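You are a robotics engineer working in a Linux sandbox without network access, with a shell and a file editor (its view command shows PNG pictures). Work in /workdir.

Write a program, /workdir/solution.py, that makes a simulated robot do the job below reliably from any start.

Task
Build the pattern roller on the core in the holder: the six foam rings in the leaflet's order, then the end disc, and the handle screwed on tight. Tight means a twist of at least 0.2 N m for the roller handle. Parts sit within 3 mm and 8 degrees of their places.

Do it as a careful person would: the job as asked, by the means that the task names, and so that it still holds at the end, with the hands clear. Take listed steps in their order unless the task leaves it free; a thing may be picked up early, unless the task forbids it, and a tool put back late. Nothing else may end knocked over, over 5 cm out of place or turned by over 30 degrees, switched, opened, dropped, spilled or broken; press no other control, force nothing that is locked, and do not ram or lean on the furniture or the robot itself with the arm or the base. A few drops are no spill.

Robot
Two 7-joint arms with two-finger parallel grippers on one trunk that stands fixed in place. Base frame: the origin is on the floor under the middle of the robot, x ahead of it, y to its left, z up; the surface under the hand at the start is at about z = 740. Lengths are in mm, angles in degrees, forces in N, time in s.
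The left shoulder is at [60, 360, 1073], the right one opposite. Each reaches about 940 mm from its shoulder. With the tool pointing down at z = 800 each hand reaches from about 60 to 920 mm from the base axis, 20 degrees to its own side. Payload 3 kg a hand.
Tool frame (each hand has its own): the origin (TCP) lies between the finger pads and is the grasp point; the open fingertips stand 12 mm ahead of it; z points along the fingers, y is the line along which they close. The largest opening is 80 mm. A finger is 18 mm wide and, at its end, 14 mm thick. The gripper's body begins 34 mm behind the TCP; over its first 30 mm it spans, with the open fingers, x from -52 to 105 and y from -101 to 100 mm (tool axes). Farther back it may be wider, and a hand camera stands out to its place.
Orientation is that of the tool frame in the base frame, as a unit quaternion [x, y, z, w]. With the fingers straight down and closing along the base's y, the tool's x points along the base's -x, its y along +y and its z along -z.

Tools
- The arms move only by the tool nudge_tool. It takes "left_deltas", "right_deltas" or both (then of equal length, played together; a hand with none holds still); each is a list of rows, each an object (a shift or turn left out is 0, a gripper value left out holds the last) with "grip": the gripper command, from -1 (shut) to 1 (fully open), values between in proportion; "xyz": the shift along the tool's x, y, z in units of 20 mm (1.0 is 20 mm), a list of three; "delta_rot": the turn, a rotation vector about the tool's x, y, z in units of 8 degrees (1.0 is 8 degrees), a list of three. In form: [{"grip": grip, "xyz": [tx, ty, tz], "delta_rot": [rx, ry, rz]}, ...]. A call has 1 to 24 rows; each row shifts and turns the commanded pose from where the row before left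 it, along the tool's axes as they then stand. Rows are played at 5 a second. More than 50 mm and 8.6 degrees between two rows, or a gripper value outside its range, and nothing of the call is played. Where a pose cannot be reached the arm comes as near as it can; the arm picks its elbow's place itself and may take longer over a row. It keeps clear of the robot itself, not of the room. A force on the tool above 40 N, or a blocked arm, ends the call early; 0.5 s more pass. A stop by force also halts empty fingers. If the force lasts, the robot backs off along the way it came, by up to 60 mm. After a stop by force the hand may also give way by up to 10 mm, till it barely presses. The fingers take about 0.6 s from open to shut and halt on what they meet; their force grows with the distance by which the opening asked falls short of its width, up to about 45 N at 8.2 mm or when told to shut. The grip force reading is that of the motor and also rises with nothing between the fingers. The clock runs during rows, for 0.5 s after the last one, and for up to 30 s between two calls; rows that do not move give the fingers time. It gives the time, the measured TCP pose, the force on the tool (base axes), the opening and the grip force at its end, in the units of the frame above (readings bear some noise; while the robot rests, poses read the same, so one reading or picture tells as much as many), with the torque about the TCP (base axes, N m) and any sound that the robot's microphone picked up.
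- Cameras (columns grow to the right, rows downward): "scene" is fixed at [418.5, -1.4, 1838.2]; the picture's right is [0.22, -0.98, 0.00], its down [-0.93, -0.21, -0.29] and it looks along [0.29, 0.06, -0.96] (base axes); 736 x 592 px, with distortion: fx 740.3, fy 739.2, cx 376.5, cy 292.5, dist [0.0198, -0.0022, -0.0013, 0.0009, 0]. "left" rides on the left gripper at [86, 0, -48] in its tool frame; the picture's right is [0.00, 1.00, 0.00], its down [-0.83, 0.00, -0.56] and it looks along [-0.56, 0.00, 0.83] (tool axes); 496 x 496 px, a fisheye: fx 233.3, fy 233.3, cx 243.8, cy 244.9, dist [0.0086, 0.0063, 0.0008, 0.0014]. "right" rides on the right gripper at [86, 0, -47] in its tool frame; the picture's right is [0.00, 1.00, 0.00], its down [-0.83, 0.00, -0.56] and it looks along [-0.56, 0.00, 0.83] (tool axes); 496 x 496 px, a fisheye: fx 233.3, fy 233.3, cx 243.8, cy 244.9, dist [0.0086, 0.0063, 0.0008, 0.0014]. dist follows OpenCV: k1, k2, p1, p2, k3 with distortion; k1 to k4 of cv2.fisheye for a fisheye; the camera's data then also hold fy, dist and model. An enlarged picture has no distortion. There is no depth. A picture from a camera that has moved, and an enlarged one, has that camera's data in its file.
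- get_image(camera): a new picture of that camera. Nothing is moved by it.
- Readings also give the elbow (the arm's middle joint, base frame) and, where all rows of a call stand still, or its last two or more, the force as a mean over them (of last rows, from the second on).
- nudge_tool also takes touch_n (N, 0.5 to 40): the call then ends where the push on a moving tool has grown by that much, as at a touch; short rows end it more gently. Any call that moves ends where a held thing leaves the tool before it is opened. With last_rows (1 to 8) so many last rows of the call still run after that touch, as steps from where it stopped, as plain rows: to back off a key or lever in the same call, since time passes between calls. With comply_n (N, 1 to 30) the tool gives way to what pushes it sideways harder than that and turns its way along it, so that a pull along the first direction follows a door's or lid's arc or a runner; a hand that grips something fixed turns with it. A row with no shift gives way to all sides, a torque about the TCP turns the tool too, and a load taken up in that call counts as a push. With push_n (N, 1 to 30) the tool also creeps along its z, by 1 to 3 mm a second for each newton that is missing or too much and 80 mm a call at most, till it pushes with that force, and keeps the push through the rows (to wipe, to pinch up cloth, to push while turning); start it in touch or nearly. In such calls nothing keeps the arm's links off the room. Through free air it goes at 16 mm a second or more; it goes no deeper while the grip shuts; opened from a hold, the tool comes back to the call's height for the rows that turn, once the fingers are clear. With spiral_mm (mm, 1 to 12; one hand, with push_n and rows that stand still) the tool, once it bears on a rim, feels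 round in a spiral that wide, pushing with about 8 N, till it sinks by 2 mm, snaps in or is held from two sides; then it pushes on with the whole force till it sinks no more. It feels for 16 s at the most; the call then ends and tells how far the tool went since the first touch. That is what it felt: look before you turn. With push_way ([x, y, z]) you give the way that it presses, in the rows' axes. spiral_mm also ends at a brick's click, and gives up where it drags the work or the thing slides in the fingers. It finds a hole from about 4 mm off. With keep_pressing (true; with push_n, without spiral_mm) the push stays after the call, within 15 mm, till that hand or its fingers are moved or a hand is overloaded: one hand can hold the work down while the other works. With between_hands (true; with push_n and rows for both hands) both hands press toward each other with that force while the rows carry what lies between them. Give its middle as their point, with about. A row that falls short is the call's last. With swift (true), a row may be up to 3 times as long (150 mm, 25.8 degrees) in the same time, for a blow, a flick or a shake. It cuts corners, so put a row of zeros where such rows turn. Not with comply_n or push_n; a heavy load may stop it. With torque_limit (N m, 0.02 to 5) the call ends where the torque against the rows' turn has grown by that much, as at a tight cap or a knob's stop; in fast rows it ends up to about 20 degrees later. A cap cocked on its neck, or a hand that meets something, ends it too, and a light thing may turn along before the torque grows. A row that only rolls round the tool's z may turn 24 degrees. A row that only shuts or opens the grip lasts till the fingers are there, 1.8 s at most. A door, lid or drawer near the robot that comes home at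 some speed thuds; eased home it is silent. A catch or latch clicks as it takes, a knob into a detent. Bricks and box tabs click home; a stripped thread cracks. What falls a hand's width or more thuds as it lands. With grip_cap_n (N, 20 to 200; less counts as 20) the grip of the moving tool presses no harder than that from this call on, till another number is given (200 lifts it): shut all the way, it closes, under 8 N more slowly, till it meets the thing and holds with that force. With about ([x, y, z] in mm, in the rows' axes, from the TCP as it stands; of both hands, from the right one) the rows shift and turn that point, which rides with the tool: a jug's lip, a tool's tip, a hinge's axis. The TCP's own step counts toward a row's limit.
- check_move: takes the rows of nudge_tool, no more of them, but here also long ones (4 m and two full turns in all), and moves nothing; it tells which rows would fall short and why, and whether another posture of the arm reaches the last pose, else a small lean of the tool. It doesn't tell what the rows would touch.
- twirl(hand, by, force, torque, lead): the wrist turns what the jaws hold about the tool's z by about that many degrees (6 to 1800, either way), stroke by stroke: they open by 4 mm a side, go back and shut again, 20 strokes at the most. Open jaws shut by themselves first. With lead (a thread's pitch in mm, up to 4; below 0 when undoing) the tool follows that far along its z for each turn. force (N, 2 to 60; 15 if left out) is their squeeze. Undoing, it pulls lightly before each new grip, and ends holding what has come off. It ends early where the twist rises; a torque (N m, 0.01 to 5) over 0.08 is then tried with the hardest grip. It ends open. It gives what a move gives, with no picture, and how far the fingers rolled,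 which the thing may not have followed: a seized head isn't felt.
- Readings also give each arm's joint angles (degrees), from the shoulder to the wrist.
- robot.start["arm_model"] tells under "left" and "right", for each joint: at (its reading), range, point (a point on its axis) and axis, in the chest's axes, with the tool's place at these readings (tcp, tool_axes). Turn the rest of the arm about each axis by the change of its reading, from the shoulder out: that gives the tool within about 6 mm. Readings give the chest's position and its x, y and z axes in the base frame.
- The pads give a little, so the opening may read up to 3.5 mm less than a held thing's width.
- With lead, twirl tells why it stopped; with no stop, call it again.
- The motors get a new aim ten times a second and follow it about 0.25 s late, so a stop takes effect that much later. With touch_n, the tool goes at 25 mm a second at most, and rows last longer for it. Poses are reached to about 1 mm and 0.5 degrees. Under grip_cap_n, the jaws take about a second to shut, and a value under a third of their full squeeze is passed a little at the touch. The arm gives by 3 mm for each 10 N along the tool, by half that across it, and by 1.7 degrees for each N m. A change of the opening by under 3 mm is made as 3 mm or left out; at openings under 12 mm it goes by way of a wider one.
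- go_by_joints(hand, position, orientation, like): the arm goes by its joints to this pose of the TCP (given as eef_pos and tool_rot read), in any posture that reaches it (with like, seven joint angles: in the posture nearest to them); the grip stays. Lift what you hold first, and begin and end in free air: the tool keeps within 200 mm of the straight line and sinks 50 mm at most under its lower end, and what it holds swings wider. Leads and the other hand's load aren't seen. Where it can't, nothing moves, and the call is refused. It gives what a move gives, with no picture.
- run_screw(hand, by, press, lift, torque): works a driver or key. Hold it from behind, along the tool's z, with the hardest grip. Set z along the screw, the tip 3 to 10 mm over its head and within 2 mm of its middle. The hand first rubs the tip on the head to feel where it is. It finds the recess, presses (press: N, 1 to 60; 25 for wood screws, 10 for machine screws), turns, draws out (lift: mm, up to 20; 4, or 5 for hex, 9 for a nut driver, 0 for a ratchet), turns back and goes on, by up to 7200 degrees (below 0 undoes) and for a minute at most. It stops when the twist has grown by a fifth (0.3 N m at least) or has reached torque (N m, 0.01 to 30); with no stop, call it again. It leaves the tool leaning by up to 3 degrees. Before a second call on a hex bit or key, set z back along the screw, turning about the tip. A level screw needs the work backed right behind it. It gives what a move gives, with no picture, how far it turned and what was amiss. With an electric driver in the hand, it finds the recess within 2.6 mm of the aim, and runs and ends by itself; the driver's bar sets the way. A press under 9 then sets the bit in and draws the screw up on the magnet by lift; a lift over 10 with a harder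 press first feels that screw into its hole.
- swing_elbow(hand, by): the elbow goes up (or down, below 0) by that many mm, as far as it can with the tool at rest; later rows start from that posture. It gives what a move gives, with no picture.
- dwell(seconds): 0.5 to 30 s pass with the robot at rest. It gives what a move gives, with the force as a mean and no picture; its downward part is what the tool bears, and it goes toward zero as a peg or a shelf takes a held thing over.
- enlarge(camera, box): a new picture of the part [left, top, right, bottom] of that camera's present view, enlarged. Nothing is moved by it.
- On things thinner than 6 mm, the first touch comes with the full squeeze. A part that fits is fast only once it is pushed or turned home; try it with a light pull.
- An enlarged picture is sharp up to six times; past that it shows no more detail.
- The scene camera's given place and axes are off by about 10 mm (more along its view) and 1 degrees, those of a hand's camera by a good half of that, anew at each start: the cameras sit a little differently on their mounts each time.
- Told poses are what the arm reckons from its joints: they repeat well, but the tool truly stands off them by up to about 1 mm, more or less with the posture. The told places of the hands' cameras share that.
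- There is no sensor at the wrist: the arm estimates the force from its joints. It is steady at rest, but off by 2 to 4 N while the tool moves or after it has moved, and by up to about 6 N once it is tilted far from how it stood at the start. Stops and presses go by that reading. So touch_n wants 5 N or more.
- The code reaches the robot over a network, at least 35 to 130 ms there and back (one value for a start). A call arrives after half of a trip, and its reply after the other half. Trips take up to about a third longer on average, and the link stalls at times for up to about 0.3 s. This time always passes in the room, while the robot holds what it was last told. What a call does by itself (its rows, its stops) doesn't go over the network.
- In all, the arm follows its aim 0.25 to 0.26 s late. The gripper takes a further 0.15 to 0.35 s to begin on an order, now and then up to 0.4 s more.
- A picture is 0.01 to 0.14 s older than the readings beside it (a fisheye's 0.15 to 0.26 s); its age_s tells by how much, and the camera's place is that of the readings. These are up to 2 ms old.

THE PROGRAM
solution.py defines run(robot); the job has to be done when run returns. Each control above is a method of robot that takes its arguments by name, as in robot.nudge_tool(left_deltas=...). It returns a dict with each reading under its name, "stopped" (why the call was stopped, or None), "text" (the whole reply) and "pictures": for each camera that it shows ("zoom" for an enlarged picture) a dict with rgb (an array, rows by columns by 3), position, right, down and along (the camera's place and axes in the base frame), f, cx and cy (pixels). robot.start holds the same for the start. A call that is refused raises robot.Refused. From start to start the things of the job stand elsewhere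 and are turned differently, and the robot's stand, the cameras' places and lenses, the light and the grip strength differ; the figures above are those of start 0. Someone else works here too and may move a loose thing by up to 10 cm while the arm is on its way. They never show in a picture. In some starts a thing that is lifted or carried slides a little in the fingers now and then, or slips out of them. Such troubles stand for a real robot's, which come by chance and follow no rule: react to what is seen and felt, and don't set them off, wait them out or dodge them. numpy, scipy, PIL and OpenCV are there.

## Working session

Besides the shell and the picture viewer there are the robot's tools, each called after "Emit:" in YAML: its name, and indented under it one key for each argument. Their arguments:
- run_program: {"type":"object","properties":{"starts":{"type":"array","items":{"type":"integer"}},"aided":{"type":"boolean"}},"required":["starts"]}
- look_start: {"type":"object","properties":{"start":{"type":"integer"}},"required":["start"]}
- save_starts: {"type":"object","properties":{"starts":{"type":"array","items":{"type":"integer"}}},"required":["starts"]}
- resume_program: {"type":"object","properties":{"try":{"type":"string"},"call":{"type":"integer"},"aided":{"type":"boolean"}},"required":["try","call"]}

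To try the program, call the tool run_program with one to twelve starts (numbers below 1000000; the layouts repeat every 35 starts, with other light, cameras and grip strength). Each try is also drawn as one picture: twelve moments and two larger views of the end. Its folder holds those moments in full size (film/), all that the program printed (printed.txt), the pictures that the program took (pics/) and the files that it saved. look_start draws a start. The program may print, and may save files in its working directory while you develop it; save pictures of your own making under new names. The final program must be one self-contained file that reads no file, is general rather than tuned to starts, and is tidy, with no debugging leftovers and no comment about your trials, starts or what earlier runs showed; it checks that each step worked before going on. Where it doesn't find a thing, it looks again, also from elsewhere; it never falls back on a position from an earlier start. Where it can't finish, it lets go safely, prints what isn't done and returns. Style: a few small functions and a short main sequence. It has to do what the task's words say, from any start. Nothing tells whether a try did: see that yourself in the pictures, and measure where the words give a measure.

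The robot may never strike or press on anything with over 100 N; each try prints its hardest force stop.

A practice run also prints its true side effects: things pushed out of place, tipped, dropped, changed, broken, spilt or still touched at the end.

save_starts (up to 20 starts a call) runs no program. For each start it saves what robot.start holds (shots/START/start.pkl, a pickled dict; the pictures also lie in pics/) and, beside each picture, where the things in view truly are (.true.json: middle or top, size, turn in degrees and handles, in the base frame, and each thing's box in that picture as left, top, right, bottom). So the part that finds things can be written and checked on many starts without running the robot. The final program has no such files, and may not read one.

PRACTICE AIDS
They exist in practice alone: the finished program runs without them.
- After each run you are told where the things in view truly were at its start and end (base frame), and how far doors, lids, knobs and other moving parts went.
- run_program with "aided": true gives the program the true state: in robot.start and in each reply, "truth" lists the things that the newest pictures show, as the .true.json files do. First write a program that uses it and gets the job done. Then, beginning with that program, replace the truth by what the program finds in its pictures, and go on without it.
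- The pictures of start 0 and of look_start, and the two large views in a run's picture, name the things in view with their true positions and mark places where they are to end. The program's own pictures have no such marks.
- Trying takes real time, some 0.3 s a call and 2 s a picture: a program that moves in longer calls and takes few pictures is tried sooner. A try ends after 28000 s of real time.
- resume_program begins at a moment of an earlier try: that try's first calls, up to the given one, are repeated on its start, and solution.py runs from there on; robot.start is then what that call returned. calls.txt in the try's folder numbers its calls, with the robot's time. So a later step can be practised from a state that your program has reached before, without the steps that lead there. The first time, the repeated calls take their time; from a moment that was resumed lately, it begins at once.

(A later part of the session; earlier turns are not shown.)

View /workdir/tmp/m0.png

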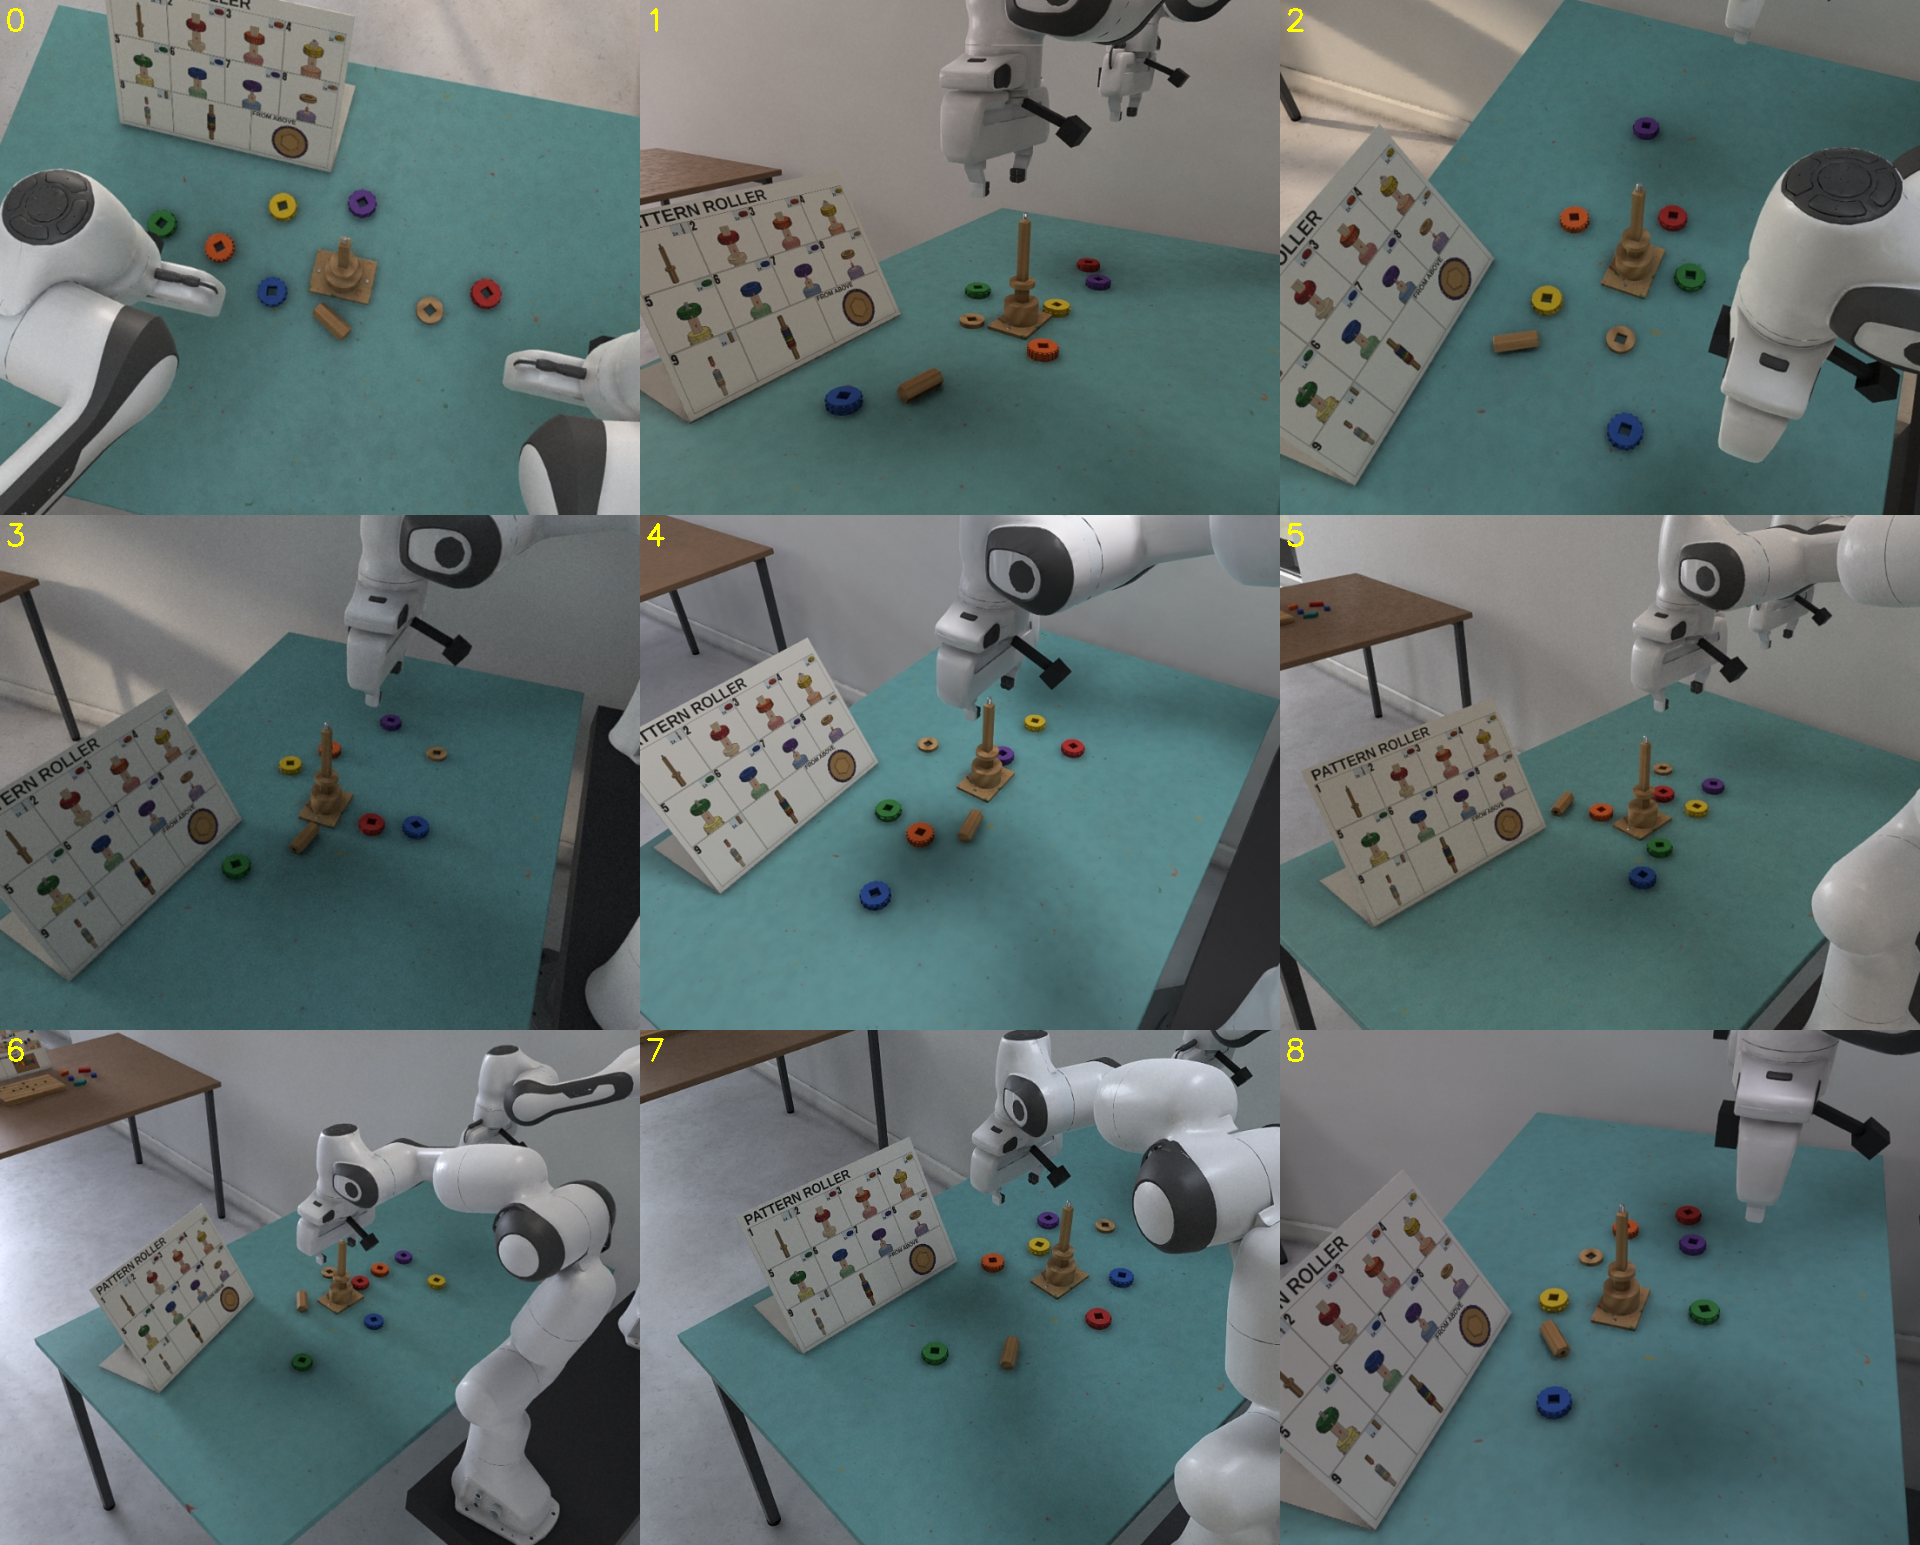

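View /workdir/tmp/m9.png

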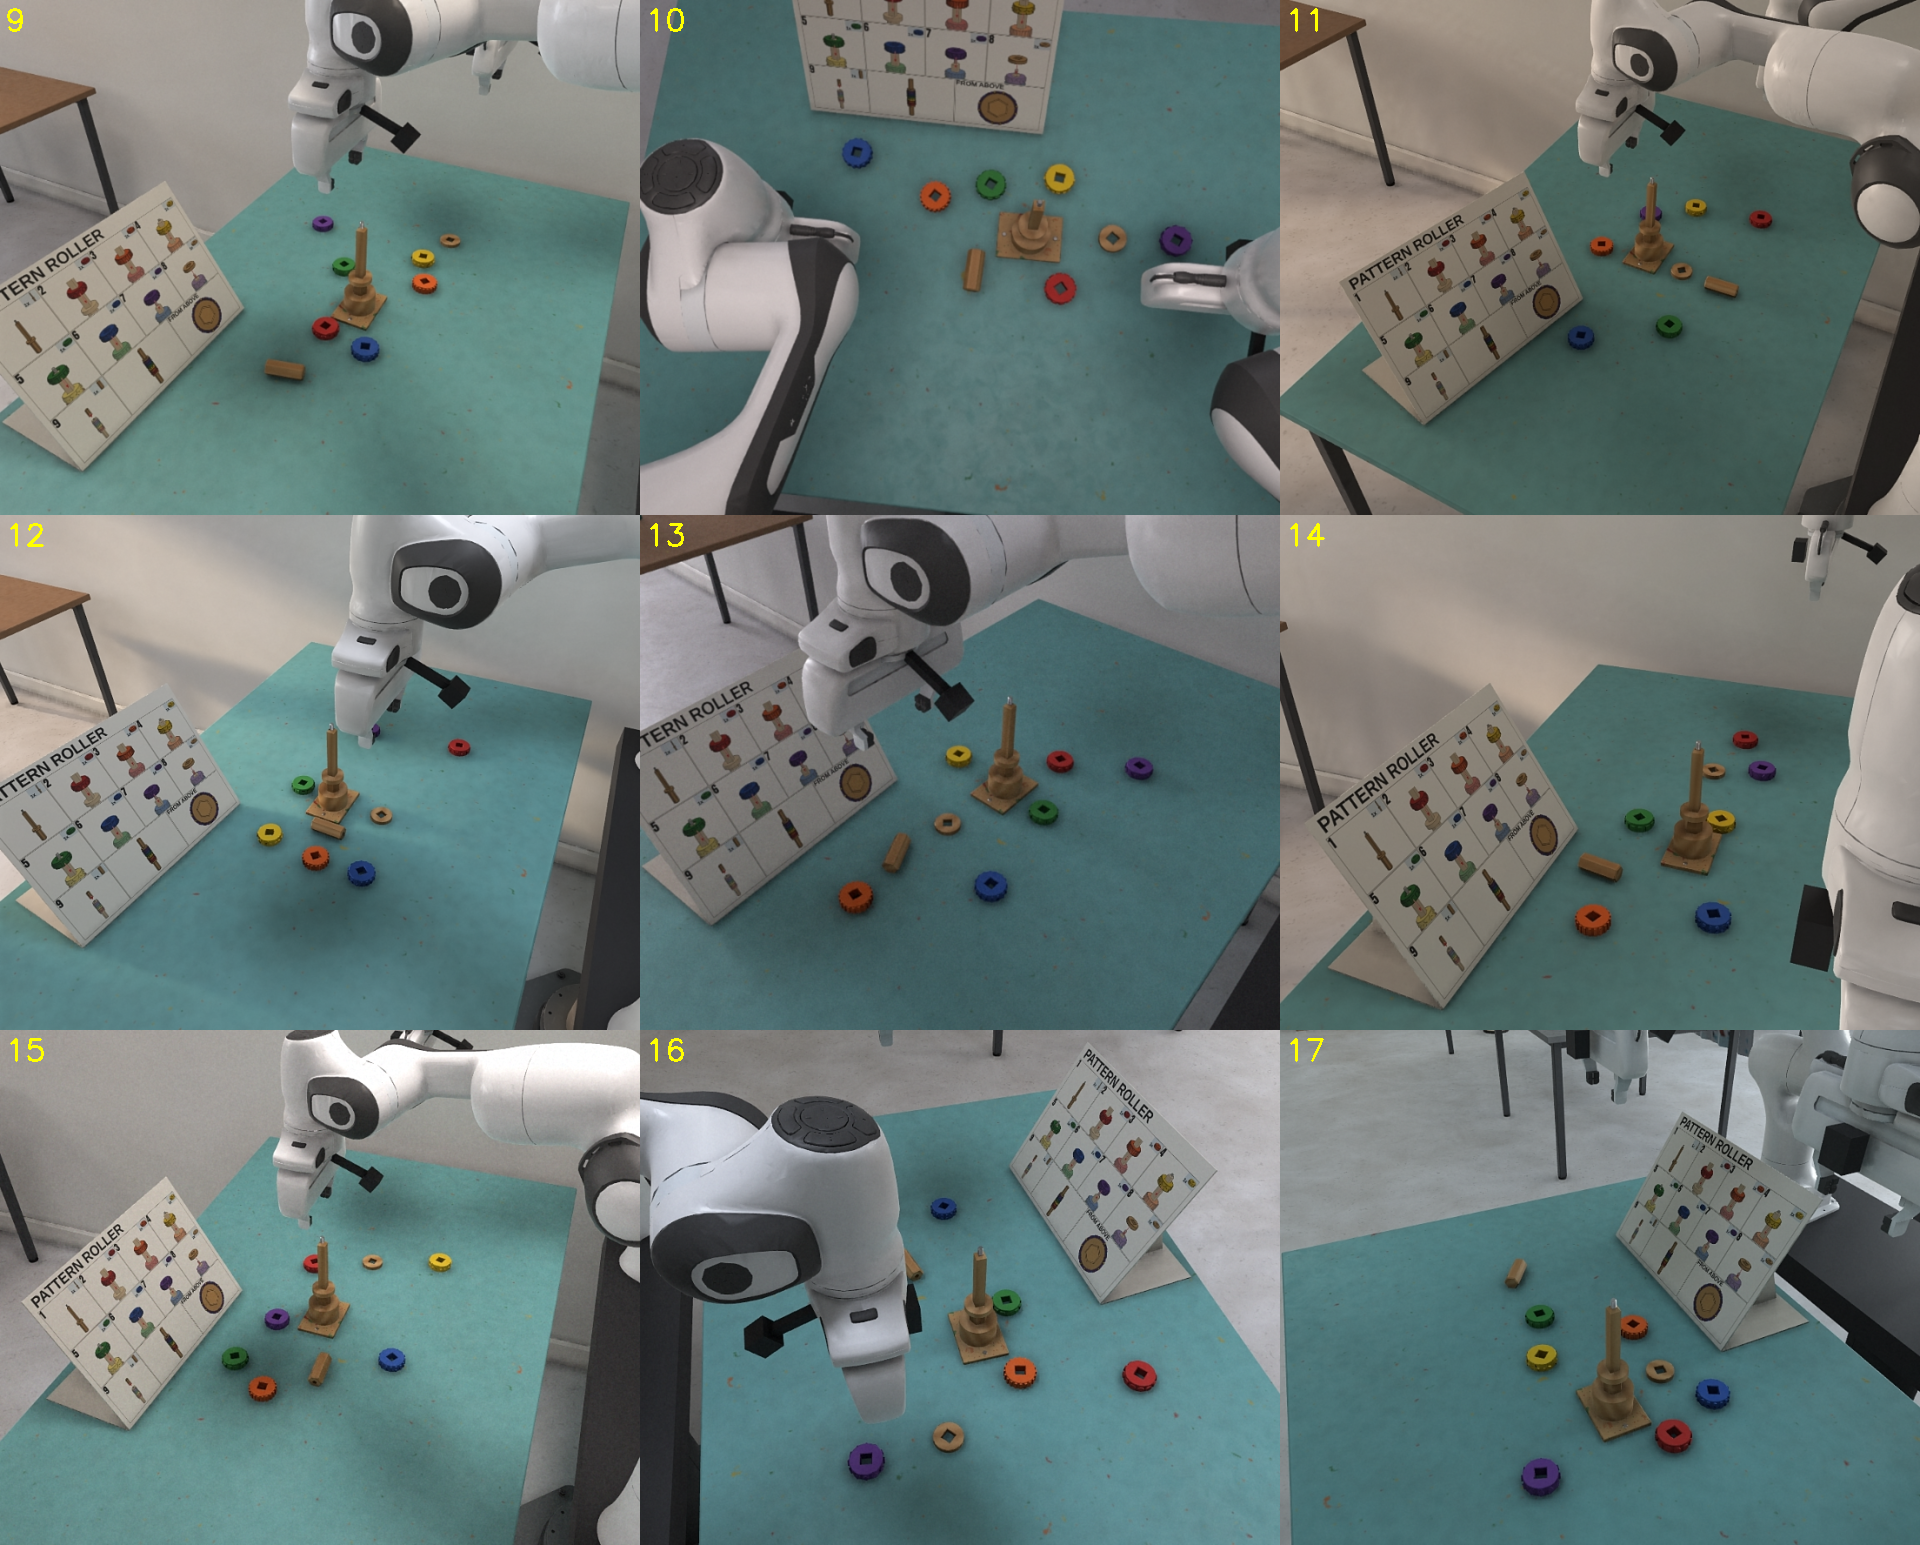

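View /workdir/tmp/m18.png

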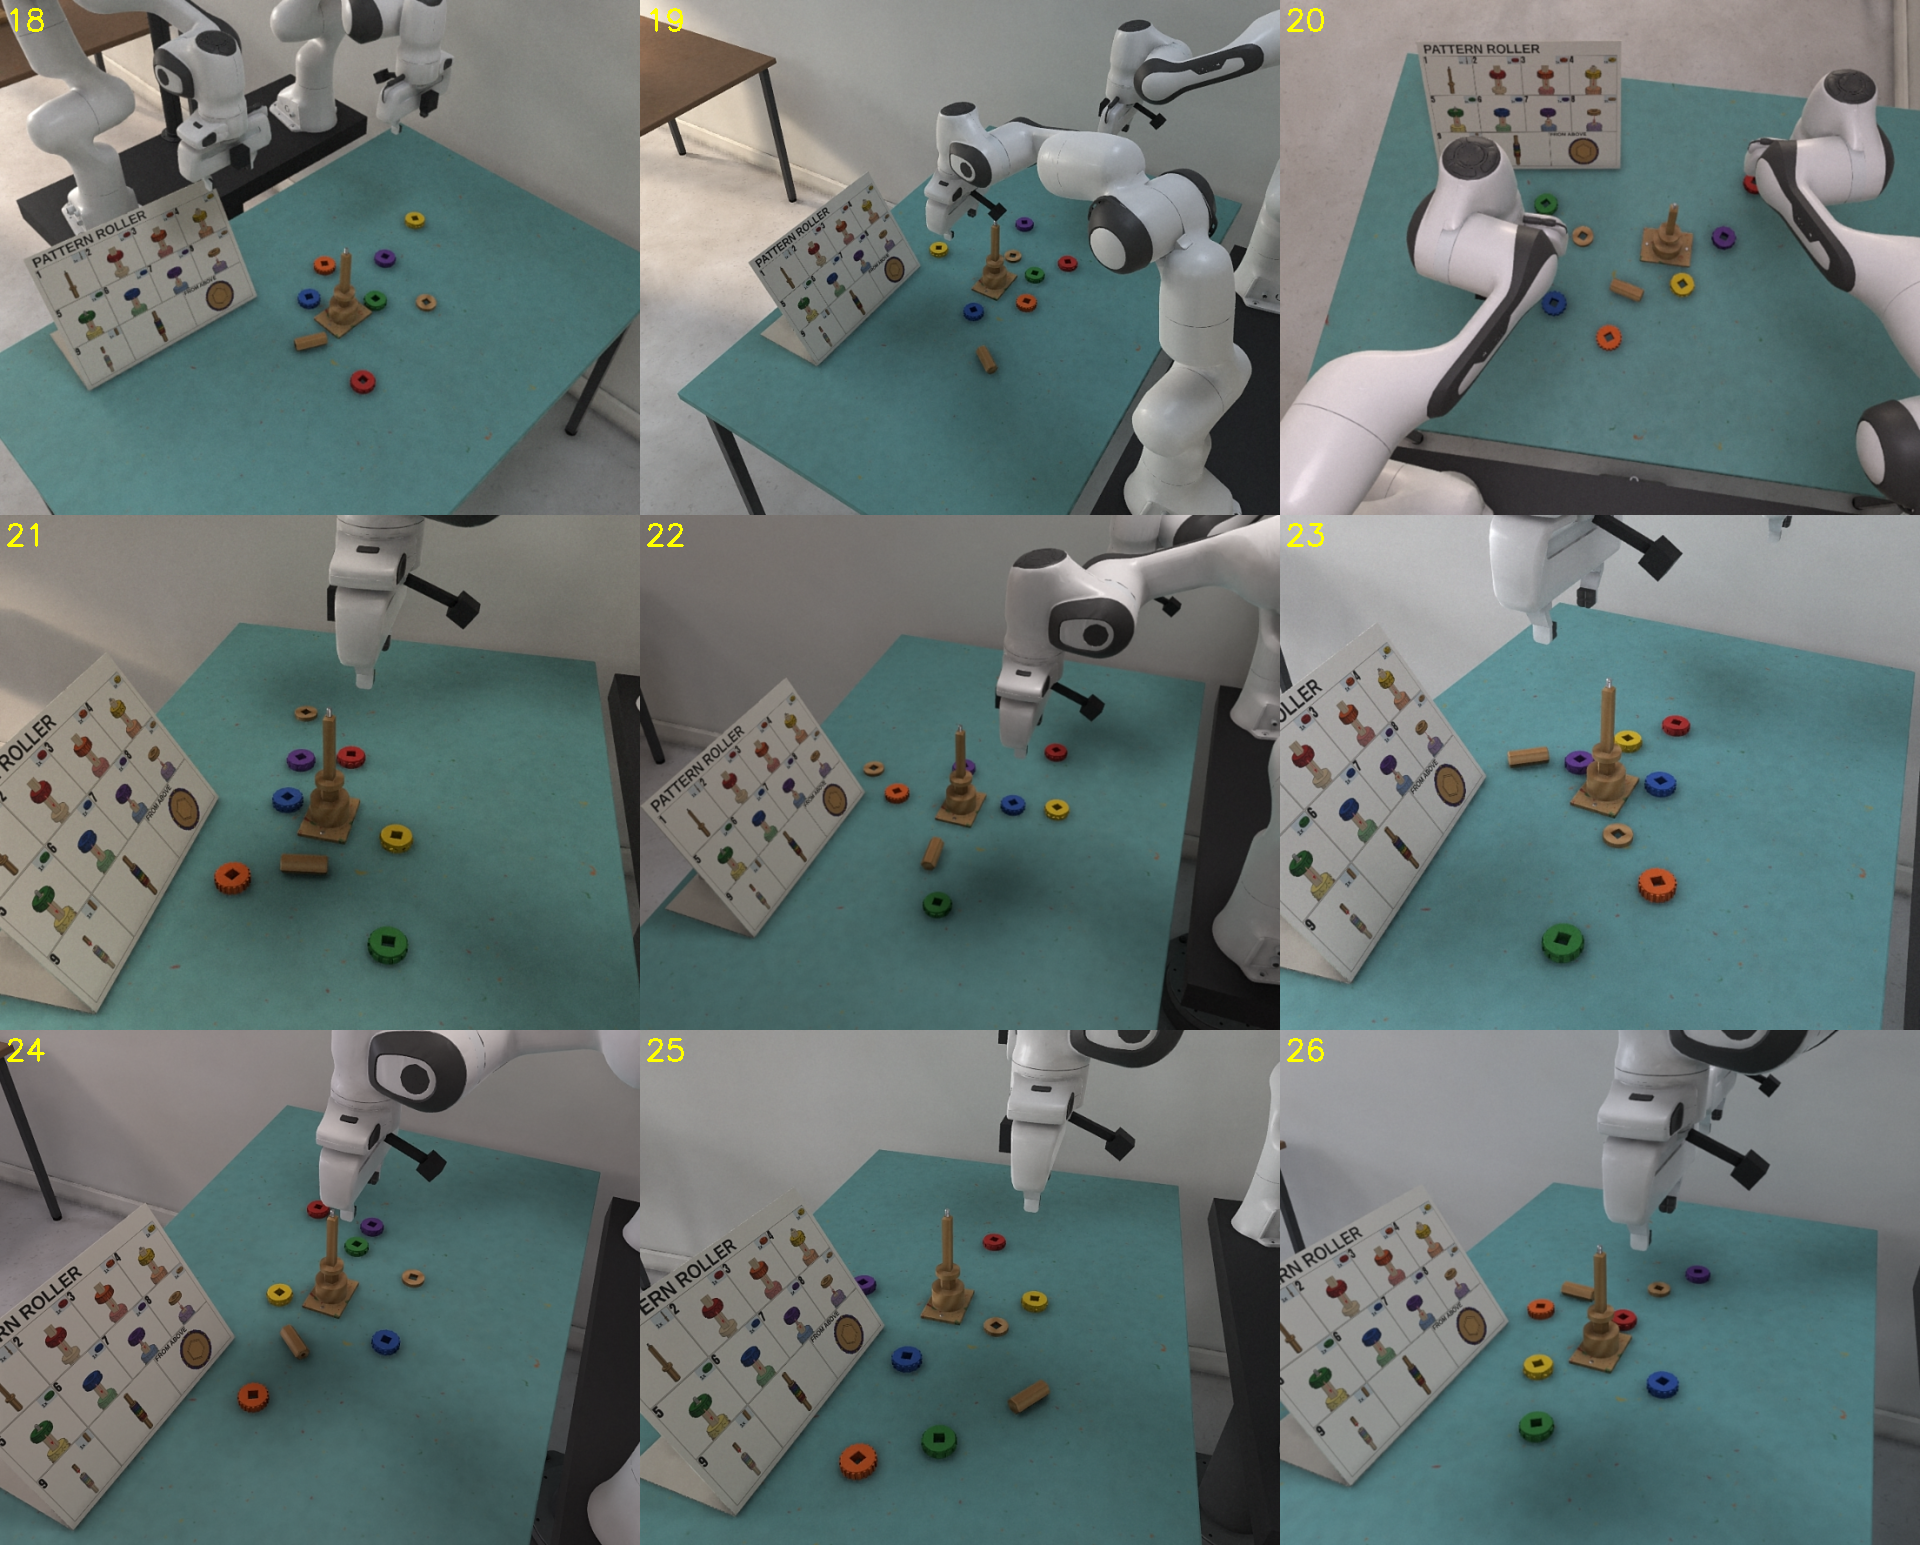

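View /workdir/tmp/m27.png

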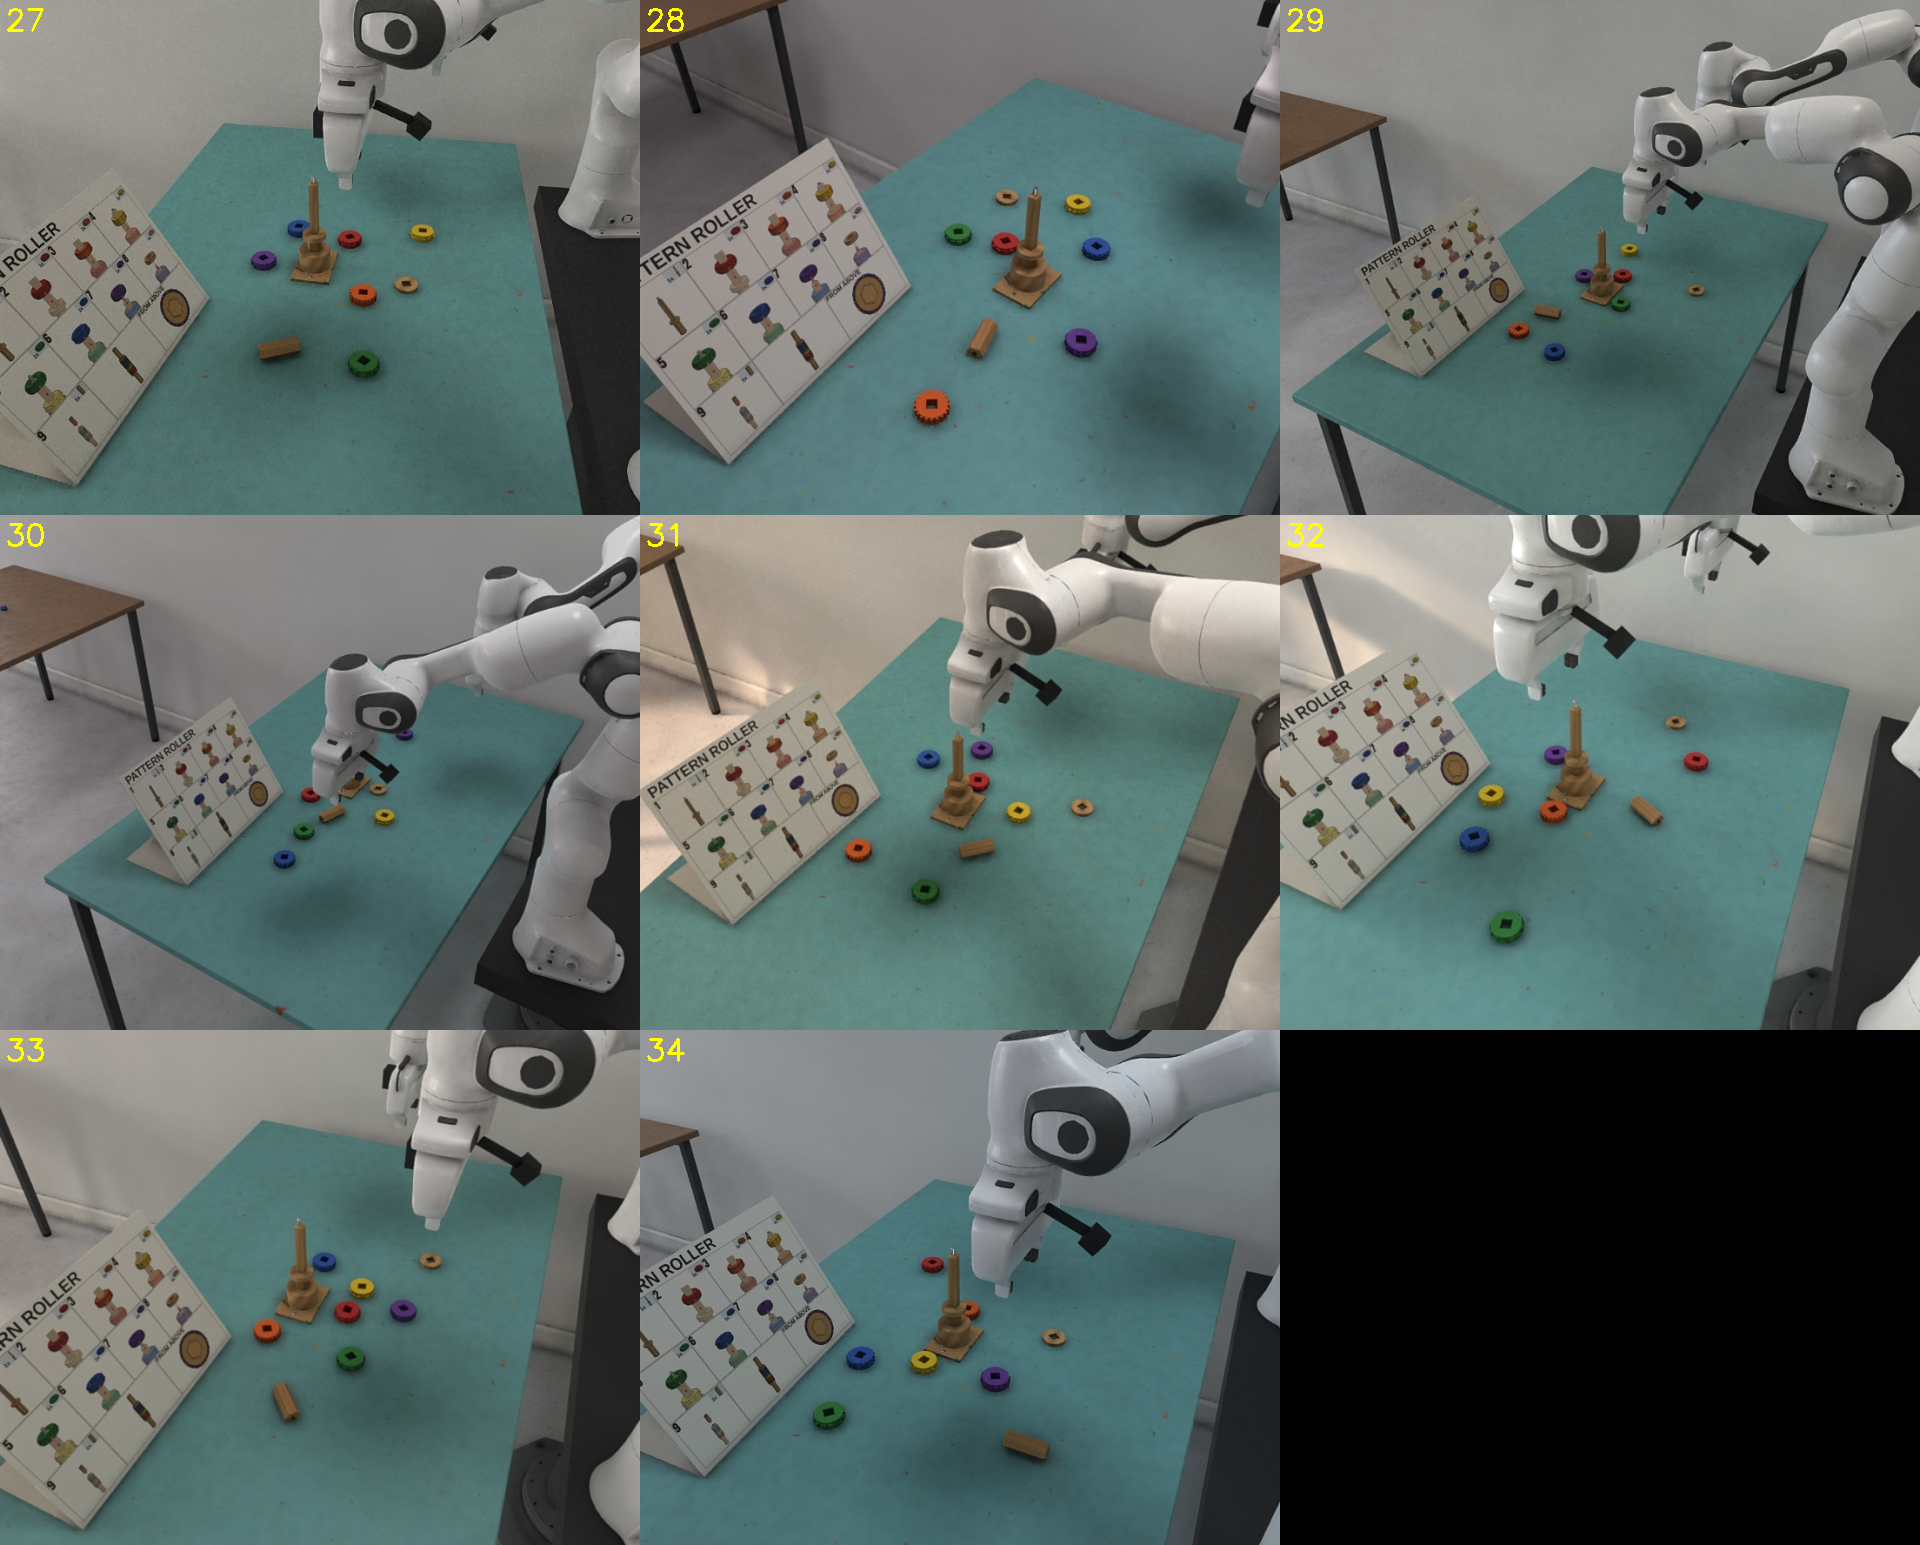

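```bash
cd /workdir; mkdir -p dev; cat > dev/base0.py <<'E'
import time, pickle
import numpy as np, cv2
from scipy.spatial.transform import Rotation as Rot, Slerp
DOWN = np.array([[-1.,0,0],[0,1,0],[0,0,-1]])
def rz(d): return Rot.from_euler('z',d,degrees=True).as_matrix()
def ry(d): return Rot.from_euler('y',d,degrees=True).as_matrix()
def rx(d): return Rot.from_euler('x',d,degrees=True).as_matrix()
class Arm:
    def __init__(s, robot, side):
        s.robot, s.side = robot, side; s.last = robot.start; s.grip=1
    @property
    def p(s): return np.array(s.last[s.side+'_eef_pos'],float)
    @property
    def R(s): return Rot.from_quat(s.last[s.side+'_tool_rot']).as_matrix()
    def rows(s,p,R,step=45,turn=8,grip=None):
        p0,R0=s.p,s.R
        w=Rot.from_matrix(R0.T@R).as_rotvec()
        n=int(max(1,np.ceil(np.linalg.norm(p-p0)/step),np.ceil(np.degrees(np.linalg.norm(w))/turn)))
        out=[]
        for i in range(n):
            Ri=R0@Rot.from_rotvec(w*i/n).as_matrix()
            r={'xyz':(Ri.T@(p-p0)/n/20).tolist(),'delta_rot':(np.degrees(w)/n/8).tolist()}
            if grip is not None: r['grip']=grip
            out.append(r)
        return out
    def play(s,rows,**k):
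        for i in range(0,len(rows),24):
            s.last=s.robot.nudge_tool(**{s.side+'_deltas':rows[i:i+24]},**k)
            if s.last['stopped']: print('STOP',s.last['stopped']); break
        return s.last
    def go(s,p,R=None,step=45,turn=8,grip=None,**k):
        R=s.R if R is None else R
        p=np.array(p,float)
        s.play(s.rows(p,R,step,turn,grip),**k)
        print(s.side,'go',p.round(1),'->',s.p,'rot err %.2f'%np.degrees(Rot.from_matrix(s.R.T@R).magnitude()),'F',s.last[s.side+'_contact_force'],'gap',s.last[s.side+'_finger_gap'],s.last[s.side+'_gripper_force'],'t',s.last['clock'])
        return s.last
    def jaw(s,g,**k):
        s.play([{'grip':g}],**k)
        print(s.side,'jaw',g,'gap',s.last[s.side+'_finger_gap'],s.last[s.side+'_gripper_force'],s.last[s.side+'_contact_force'],s.p,'t',s.last['clock'])
def project(pic,P):
    P=np.atleast_2d(P)-pic['position']
    c=np.stack([P@pic['right'],P@pic['down'],P@pic['along']],-1)
    m=pic.get('model')
    if m=='fisheye':
        r=np.hypot(c[:,0],c[:,1])+1e-9; t=np.arctan2(r,c[:,2]); k=pic['dist']
        td=t*(1+k[0]*t**2+k[1]*t**4+k[2]*t**6+k[3]*t**8)
        x,y=c[:,0]*td/r,c[:,1]*td/r
    else:
        x,y=c[:,0]/c[:,2],c[:,1]/c[:,2]
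    return np.stack([pic['f']*x+pic['cx'],pic.get('fy',pic['f'])*y+pic['cy']],-1)
def zoom(robot,cam,pic,P,half):
    u,v=project(pic,np.array(P,float))[0]
    return robot.enlarge(camera=cam,box=[int(u-half),int(v-half),int(u+half),int(v+half)])
E
cat dev/base0.py > solution.py; cat >> solution.py <<'E'
def run(robot):
    L=Arm(robot,'left'); R=Arm(robot,'right')
    t=time.time()
    r=L.go([760,300,1080],DOWN)
    print(time.time()-t, r.keys(), r['pictures'].keys()); print(r['text'])
    r=robot.get_image(camera='left'); print(time.time()-t, r.keys(), r['text'])
    r=robot.enlarge(camera='left',box=[120,150,380,410]); print(time.time()-t, r.keys(), r['text'])
    print({a:(b if a!='rgb' else b.shape) for a,b in r['pictures']['zoom'].items()})
    r=robot.enlarge(camera='scene',box=[120,0,410,200])
    print({a:(b if a!='rgb' else b.shape) for a,b in r['pictures']['zoom'].items()})
    L.go([600,300,1080],DOWN)
    r=R.go([690,50,1010],DOWN)
    pic=robot.get_image(camera='right')['pictures']['right']
    r=zoom(robot,'right',pic,[710,50,930],50)
    print({a:(b if a!='rgb' else b.shape) for a,b in r['pictures']['zoom'].items()})
    r=zoom(robot,'right',pic,[710,50,800],50)
    r=zoom(robot,'right',pic,[625,51,753],42)
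    R.go([734,-202,1010],DOWN)
    R.go([734,-202,820],DOWN)
    pic=robot.get_image(camera='right')['pictures']['right']
    r=zoom(robot,'right',pic,[734,-202,758],60)
    R.go([734,-202,900],DOWN)
    R.jaw(-1)
    pic=robot.get_image(camera='right')['pictures']['right']
    r=zoom(robot,'right',pic,R.p,60)
E
```

```text
(no output)
```

Emit:
run_program:
  starts: [0]
  aided: true

```text
start 0: the program ran to its end; ended at 14 s after 18 calls; force stops 0; side effects: none; picture: runs/004_start0/film.png
truly, at the start (base frame, mm): dotted foam ring middle [734.0, -202.0, 749.0], turned -44.0 degrees; barred foam ring middle [712.0, 278.0, 749.0], turned -137.0 degrees; starred foam ring middle [814.0, 186.0, 749.0], turned -151.0 degrees; chequered foam ring middle [732.0, 393.0, 749.0], turned 155.0 degrees; speckled foam ring middle [654.0, 165.0, 749.0], turned -80.0 degrees; diamond foam ring middle [853.0, 46.0, 749.0], turned 41.0 degrees; end disc middle [683.0, -111.0, 745.0], turned 142.0 degrees; roller handle middle [625.0, 51.0, 753.0], turned -120.0 degrees; roller core middle [710.0, 50.0, 852.0], turned -90.0 degrees
truly, at the end (base frame, mm): dotted foam ring middle [734.0, -202.0, 749.0], turned -44.0 degrees; barred foam ring middle [712.0, 278.0, 749.0], turned -137.0 degrees; starred foam ring middle [814.0, 186.0, 749.0], turned -151.0 degrees; chequered foam ring middle [732.0, 393.0, 749.0], turned 155.0 degrees; speckled foam ring middle [654.0, 165.0, 749.0], turned -80.0 degrees; diamond foam ring middle [853.0, 46.0, 749.0], turned 41.0 degrees; end disc middle [683.0, -111.0, 745.0], turned 142.0 degrees; roller handle middle [625.0, 51.0, 753.0], turned -120.0 degrees; roller core middle [710.0, 50.0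, 852.0], turned -90.0 degrees
'chest position', 'chest axes', 'truth', 'pictures']) dict_keys([])
clock: 2.4
left_eef_pos: [759.9, 299.4, 1080.6]
left_tool_rot: [0.0, 1.0, 0.0, 0.0]
left_contact_force: [-0.5, -0.8, 0.0]
left_ft_torque: [0.08, -0.05, -0.18]
left_finger_gap: 79.9
left_gripper_force: 0.1
left_joint angles: [3.0, 28.3, 2.5, 77.4, -1.2, 74.3, 5.6]
left_elbow: [282.1, 344.9, 1312.0]
right_eef_pos: [535.8, -261.2, 1109.0]
right_tool_rot: [0.0, 1.0, 0.0, 0.0]
right_contact_force: [-0.9, -1.1, -0.6]
right_ft_torque: [0.18, -0.06, -0.03]
right_finger_gap: 79.9
right_gripper_force: 0.1
right_joint angles: [6.6, -12.2, 4.8, 126.6, 1.1, 65.6, 10.9]
right_elbow: [73.0, -351.9, 1398.9]
left joints allow a turn about the tool's z of: [230.0, -120.0]
chest position: [-0.1, 0.0, 1073.1]
chest axes: [[1.0, 0.0, 0.0], [0.0, 1.0, 0.0], [0.0, 0.0, 1.0]]
1.1602394580841064 dict_keys(['stopped', 'text', 'taken', 'truth', 'pictures']) taken
1.6720995903015137 dict_keys(['stopped', 'text', '1.39 times; it has an f, cx and cy of its own', 'truth', 'pictures']) 1.39 times; it has an f, cx and cy of its own
{'position': array([ 675.2,  299.2, 1127.6]), 'right': array([-7.e-04,  1.e+00,  2.e-04]), 'down': array([8.282e-01, 5.000e-04, 5.605e-01]), 'along': array([ 5.605e-01,  7.000e-04, -8.282e-01]), 'f': 324.0, 'cx': 232.6, 'cy': 167.4, 'age_s': 0.165, 'rgb': (496, 496, 3)}
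{'position': array([ 4.1850e+02, -1.4000e+00,  1.8382e+03]), 'right': array([ 0.2191, -0.9757,  0.    ]), 'down': array([-0.9325, -0.2094, -0.2943]), 'along': array([ 0.2872,  0.0645, -0.9557]), 'f': 1882.6, 'cx': 650.9, 'cy': 764.8, 'age_s': 0.028, 'rgb': (589, 736, 3)}
left go [ 600.  300. 1080.] -> [ 600.3  300.8 1080. ] rot err 0.00 F [-1.0, 0.5, -0.5] gap 79.9 0.1 t 4.8
right go [ 690.   50. 1010.] -> [ 689.6   49.9 1010. ] rot err 0.11 F [-1.6, -0.3, -0.8] gap 79.9 0.0 t 7.2
{'position': array([ 603.5,   49.9, 1055.5]), 'right': array([-0.0011,  1.    , -0.0014]), 'down': array([0.8288, 0.0017, 0.5596]), 'along': array([ 5.596e-01, -6.000e-04, -8.288e-01]), 'f': 1101.6, 'cx': 251.7, 'cy': 126.3, 'age_s': 0.219, 'rgb': (496, 496, 3)}
right go [ 734. -202. 1010.] -> [ 734.  -200.9 1009.5] rot err 0.26 F [-1.0, 0.7, -1.2] gap 79.9 0.0 t 9.4
right go [ 734. -202.  820.] -> [ 733.7 -202.9  820. ] rot err 0.00 F [-1.2, 0.0, -1.1] gap 79.9 0.0 t 11.1
right go [ 734. -202.  900.] -> [ 734.4 -201.8  900.5] rot err 0.11 F [-1.3, 0.0, -1.5] gap 79.9 0.0 t 12.4
right jaw -1 gap 0.0 22.5 [-1.3, 0.0, -1.8] [ 734.6 -201.7  900.3] t 14.2
```

```bash
cd /workdir; ls runs/004_start0 runs/004_start0/pics; cat runs/004_start0/calls.txt; head -c 1500 runs/004_start0/printed.txt; cat > dev/tile.py <<'E'
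import sys, cv2, numpy as np
def tile(files,out,cols=4,size=496):
    ims=[]
    for f in files:
        im=cv2.imread(f); h,w=im.shape[:2]; k=size/max(h,w)
        im=cv2.resize(im,(int(w*k),int(h*k)),interpolation=cv2.INTER_AREA if k<1 else cv2.INTER_CUBIC)
        c=np.zeros((size,size,3),np.uint8); c[:im.shape[0],:im.shape[1]]=im
        cv2.putText(c,f.split('/')[-1][:-4],(3,14),0,0.45,(0,255,255),1)
        ims.append(c)
    while len(ims)%cols: ims.append(ims[0]*0)
    cv2.imwrite(out,np.vstack([np.hstack(ims[i:i+cols]) for i in range(0,len(ims),cols)]))
if __name__=='__main__':
    tile(sys.argv[4:],sys.argv[1],int(sys.argv[2]),int(sys.argv[3]))
E
python3 dev/tile.py tmp/a.png 3 560 runs/004_start0/pics/*zoom*.png $(ls runs/004_start0/pics/*right.png | tail -2)
```

```text
runs/004_start0:
calls.txt
film
film.png
pics
printed.txt
solution.py

runs/004_start0/pics:
000_left.json
000_left.png
000_right.json
000_right.png
000_scene.json
000_scene.png
002_left.json
002_left.png
003_zoom.json
003_zoom.png
004_zoom.json
004_zoom.png
008_right.json
008_right.png
009_zoom.json
009_zoom.png
010_zoom.json
010_zoom.png
011_zoom.json
011_zoom.png
014_right.json
014_right.png
015_zoom.json
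015_zoom.png
019_right.json
019_right.png
020_zoom.json
020_zoom.png
1 2.4 s nudge_tool
2 2.5 s get_image
3 2.5 s enlarge
4 2.6 s enlarge
5 4.8 s nudge_tool
6 7.2 s nudge_tool
7 7.3 s get_image
8 7.4 s enlarge
9 7.5 s enlarge
10 7.6 s enlarge
11 9.4 s nudge_tool
12 11.1 s nudge_tool
13 11.2 s get_image
14 11.3 s enlarge
15 12.4 s nudge_tool
16 14.2 s nudge_tool
17 14.3 s get_image
18 14.4 s enlarge
left go [ 760.  300. 1080.] -> [ 759.9  299.4 1080.6] rot err 0.00 F [-0.5, -0.8, 0.0] gap 79.9 0.1 t 2.4
0.5147292613983154 dict_keys(['stopped', 'text', 'clock', 'left_eef_pos', 'left_tool_rot', 'left_contact_force', 'left_ft_torque', 'left_finger_gap', 'left_gripper_force', 'left_joint angles', 'left_elbow', 'right_eef_pos', 'right_tool_rot', 'right_contact_force', 'right_ft_torque', 'right_finger_gap', 'right_gripper_force', 'right_joint angles', 'right_elbow', "left joints allow a turn about the tool's z of", 'chest position', 'chest axes', 'truth', 'pictures']) dict_keys([])
clock: 2.4
left_eef_pos: [759.9, 299.4, 1080.6]
left_tool_rot: [0.0, 1.0, 0.0, 0.0]
left_contact_force: [-0.5, -0.8, 0.0]
left_ft_torque: [0.08, -0.05, -0.18]
left_finger_gap: 79.9
left_gripper_force: 0.1
left_joint angles: [3.0, 28.3, 2.5, 77.4, -1.2, 74.3, 5.6]
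left_elbow: [282.1, 344.9, 1312.0]
right_eef_pos: [535.8, -261.2, 1109.0]
right_tool_rot: [0.0, 1.0, 0.0, 0.0]
right_contact_force: [-0.9, -1.1, -0.6]
right_ft_torque: [0.18, -0.06, -0.03]
right_finger_gap: 79.9
right_gripper_force: 0.1
right_joint angles: [6.6, -12.2, 4.8, 126.6, 1.1, 65.6, 10.9]
right_elbow: [73.0, -351.9, 1398.9]
left joints allow a turn about the tool's z of: [230.0, -120.0]
chest position: [-0.1, 0.0, 1073.1]
chest axes: [[1.0, 0.0, 0.0], [0.0, 1.0, 0.0], [0.0, 0.0, 1.0]]
1.1602394580841064 dict_keys(['stopped', 'text', 'taken', 'truth', 'pictures']) taken
1.6720995903015137 dict_keys(['stopped', 'text', '1.39 times; i
```

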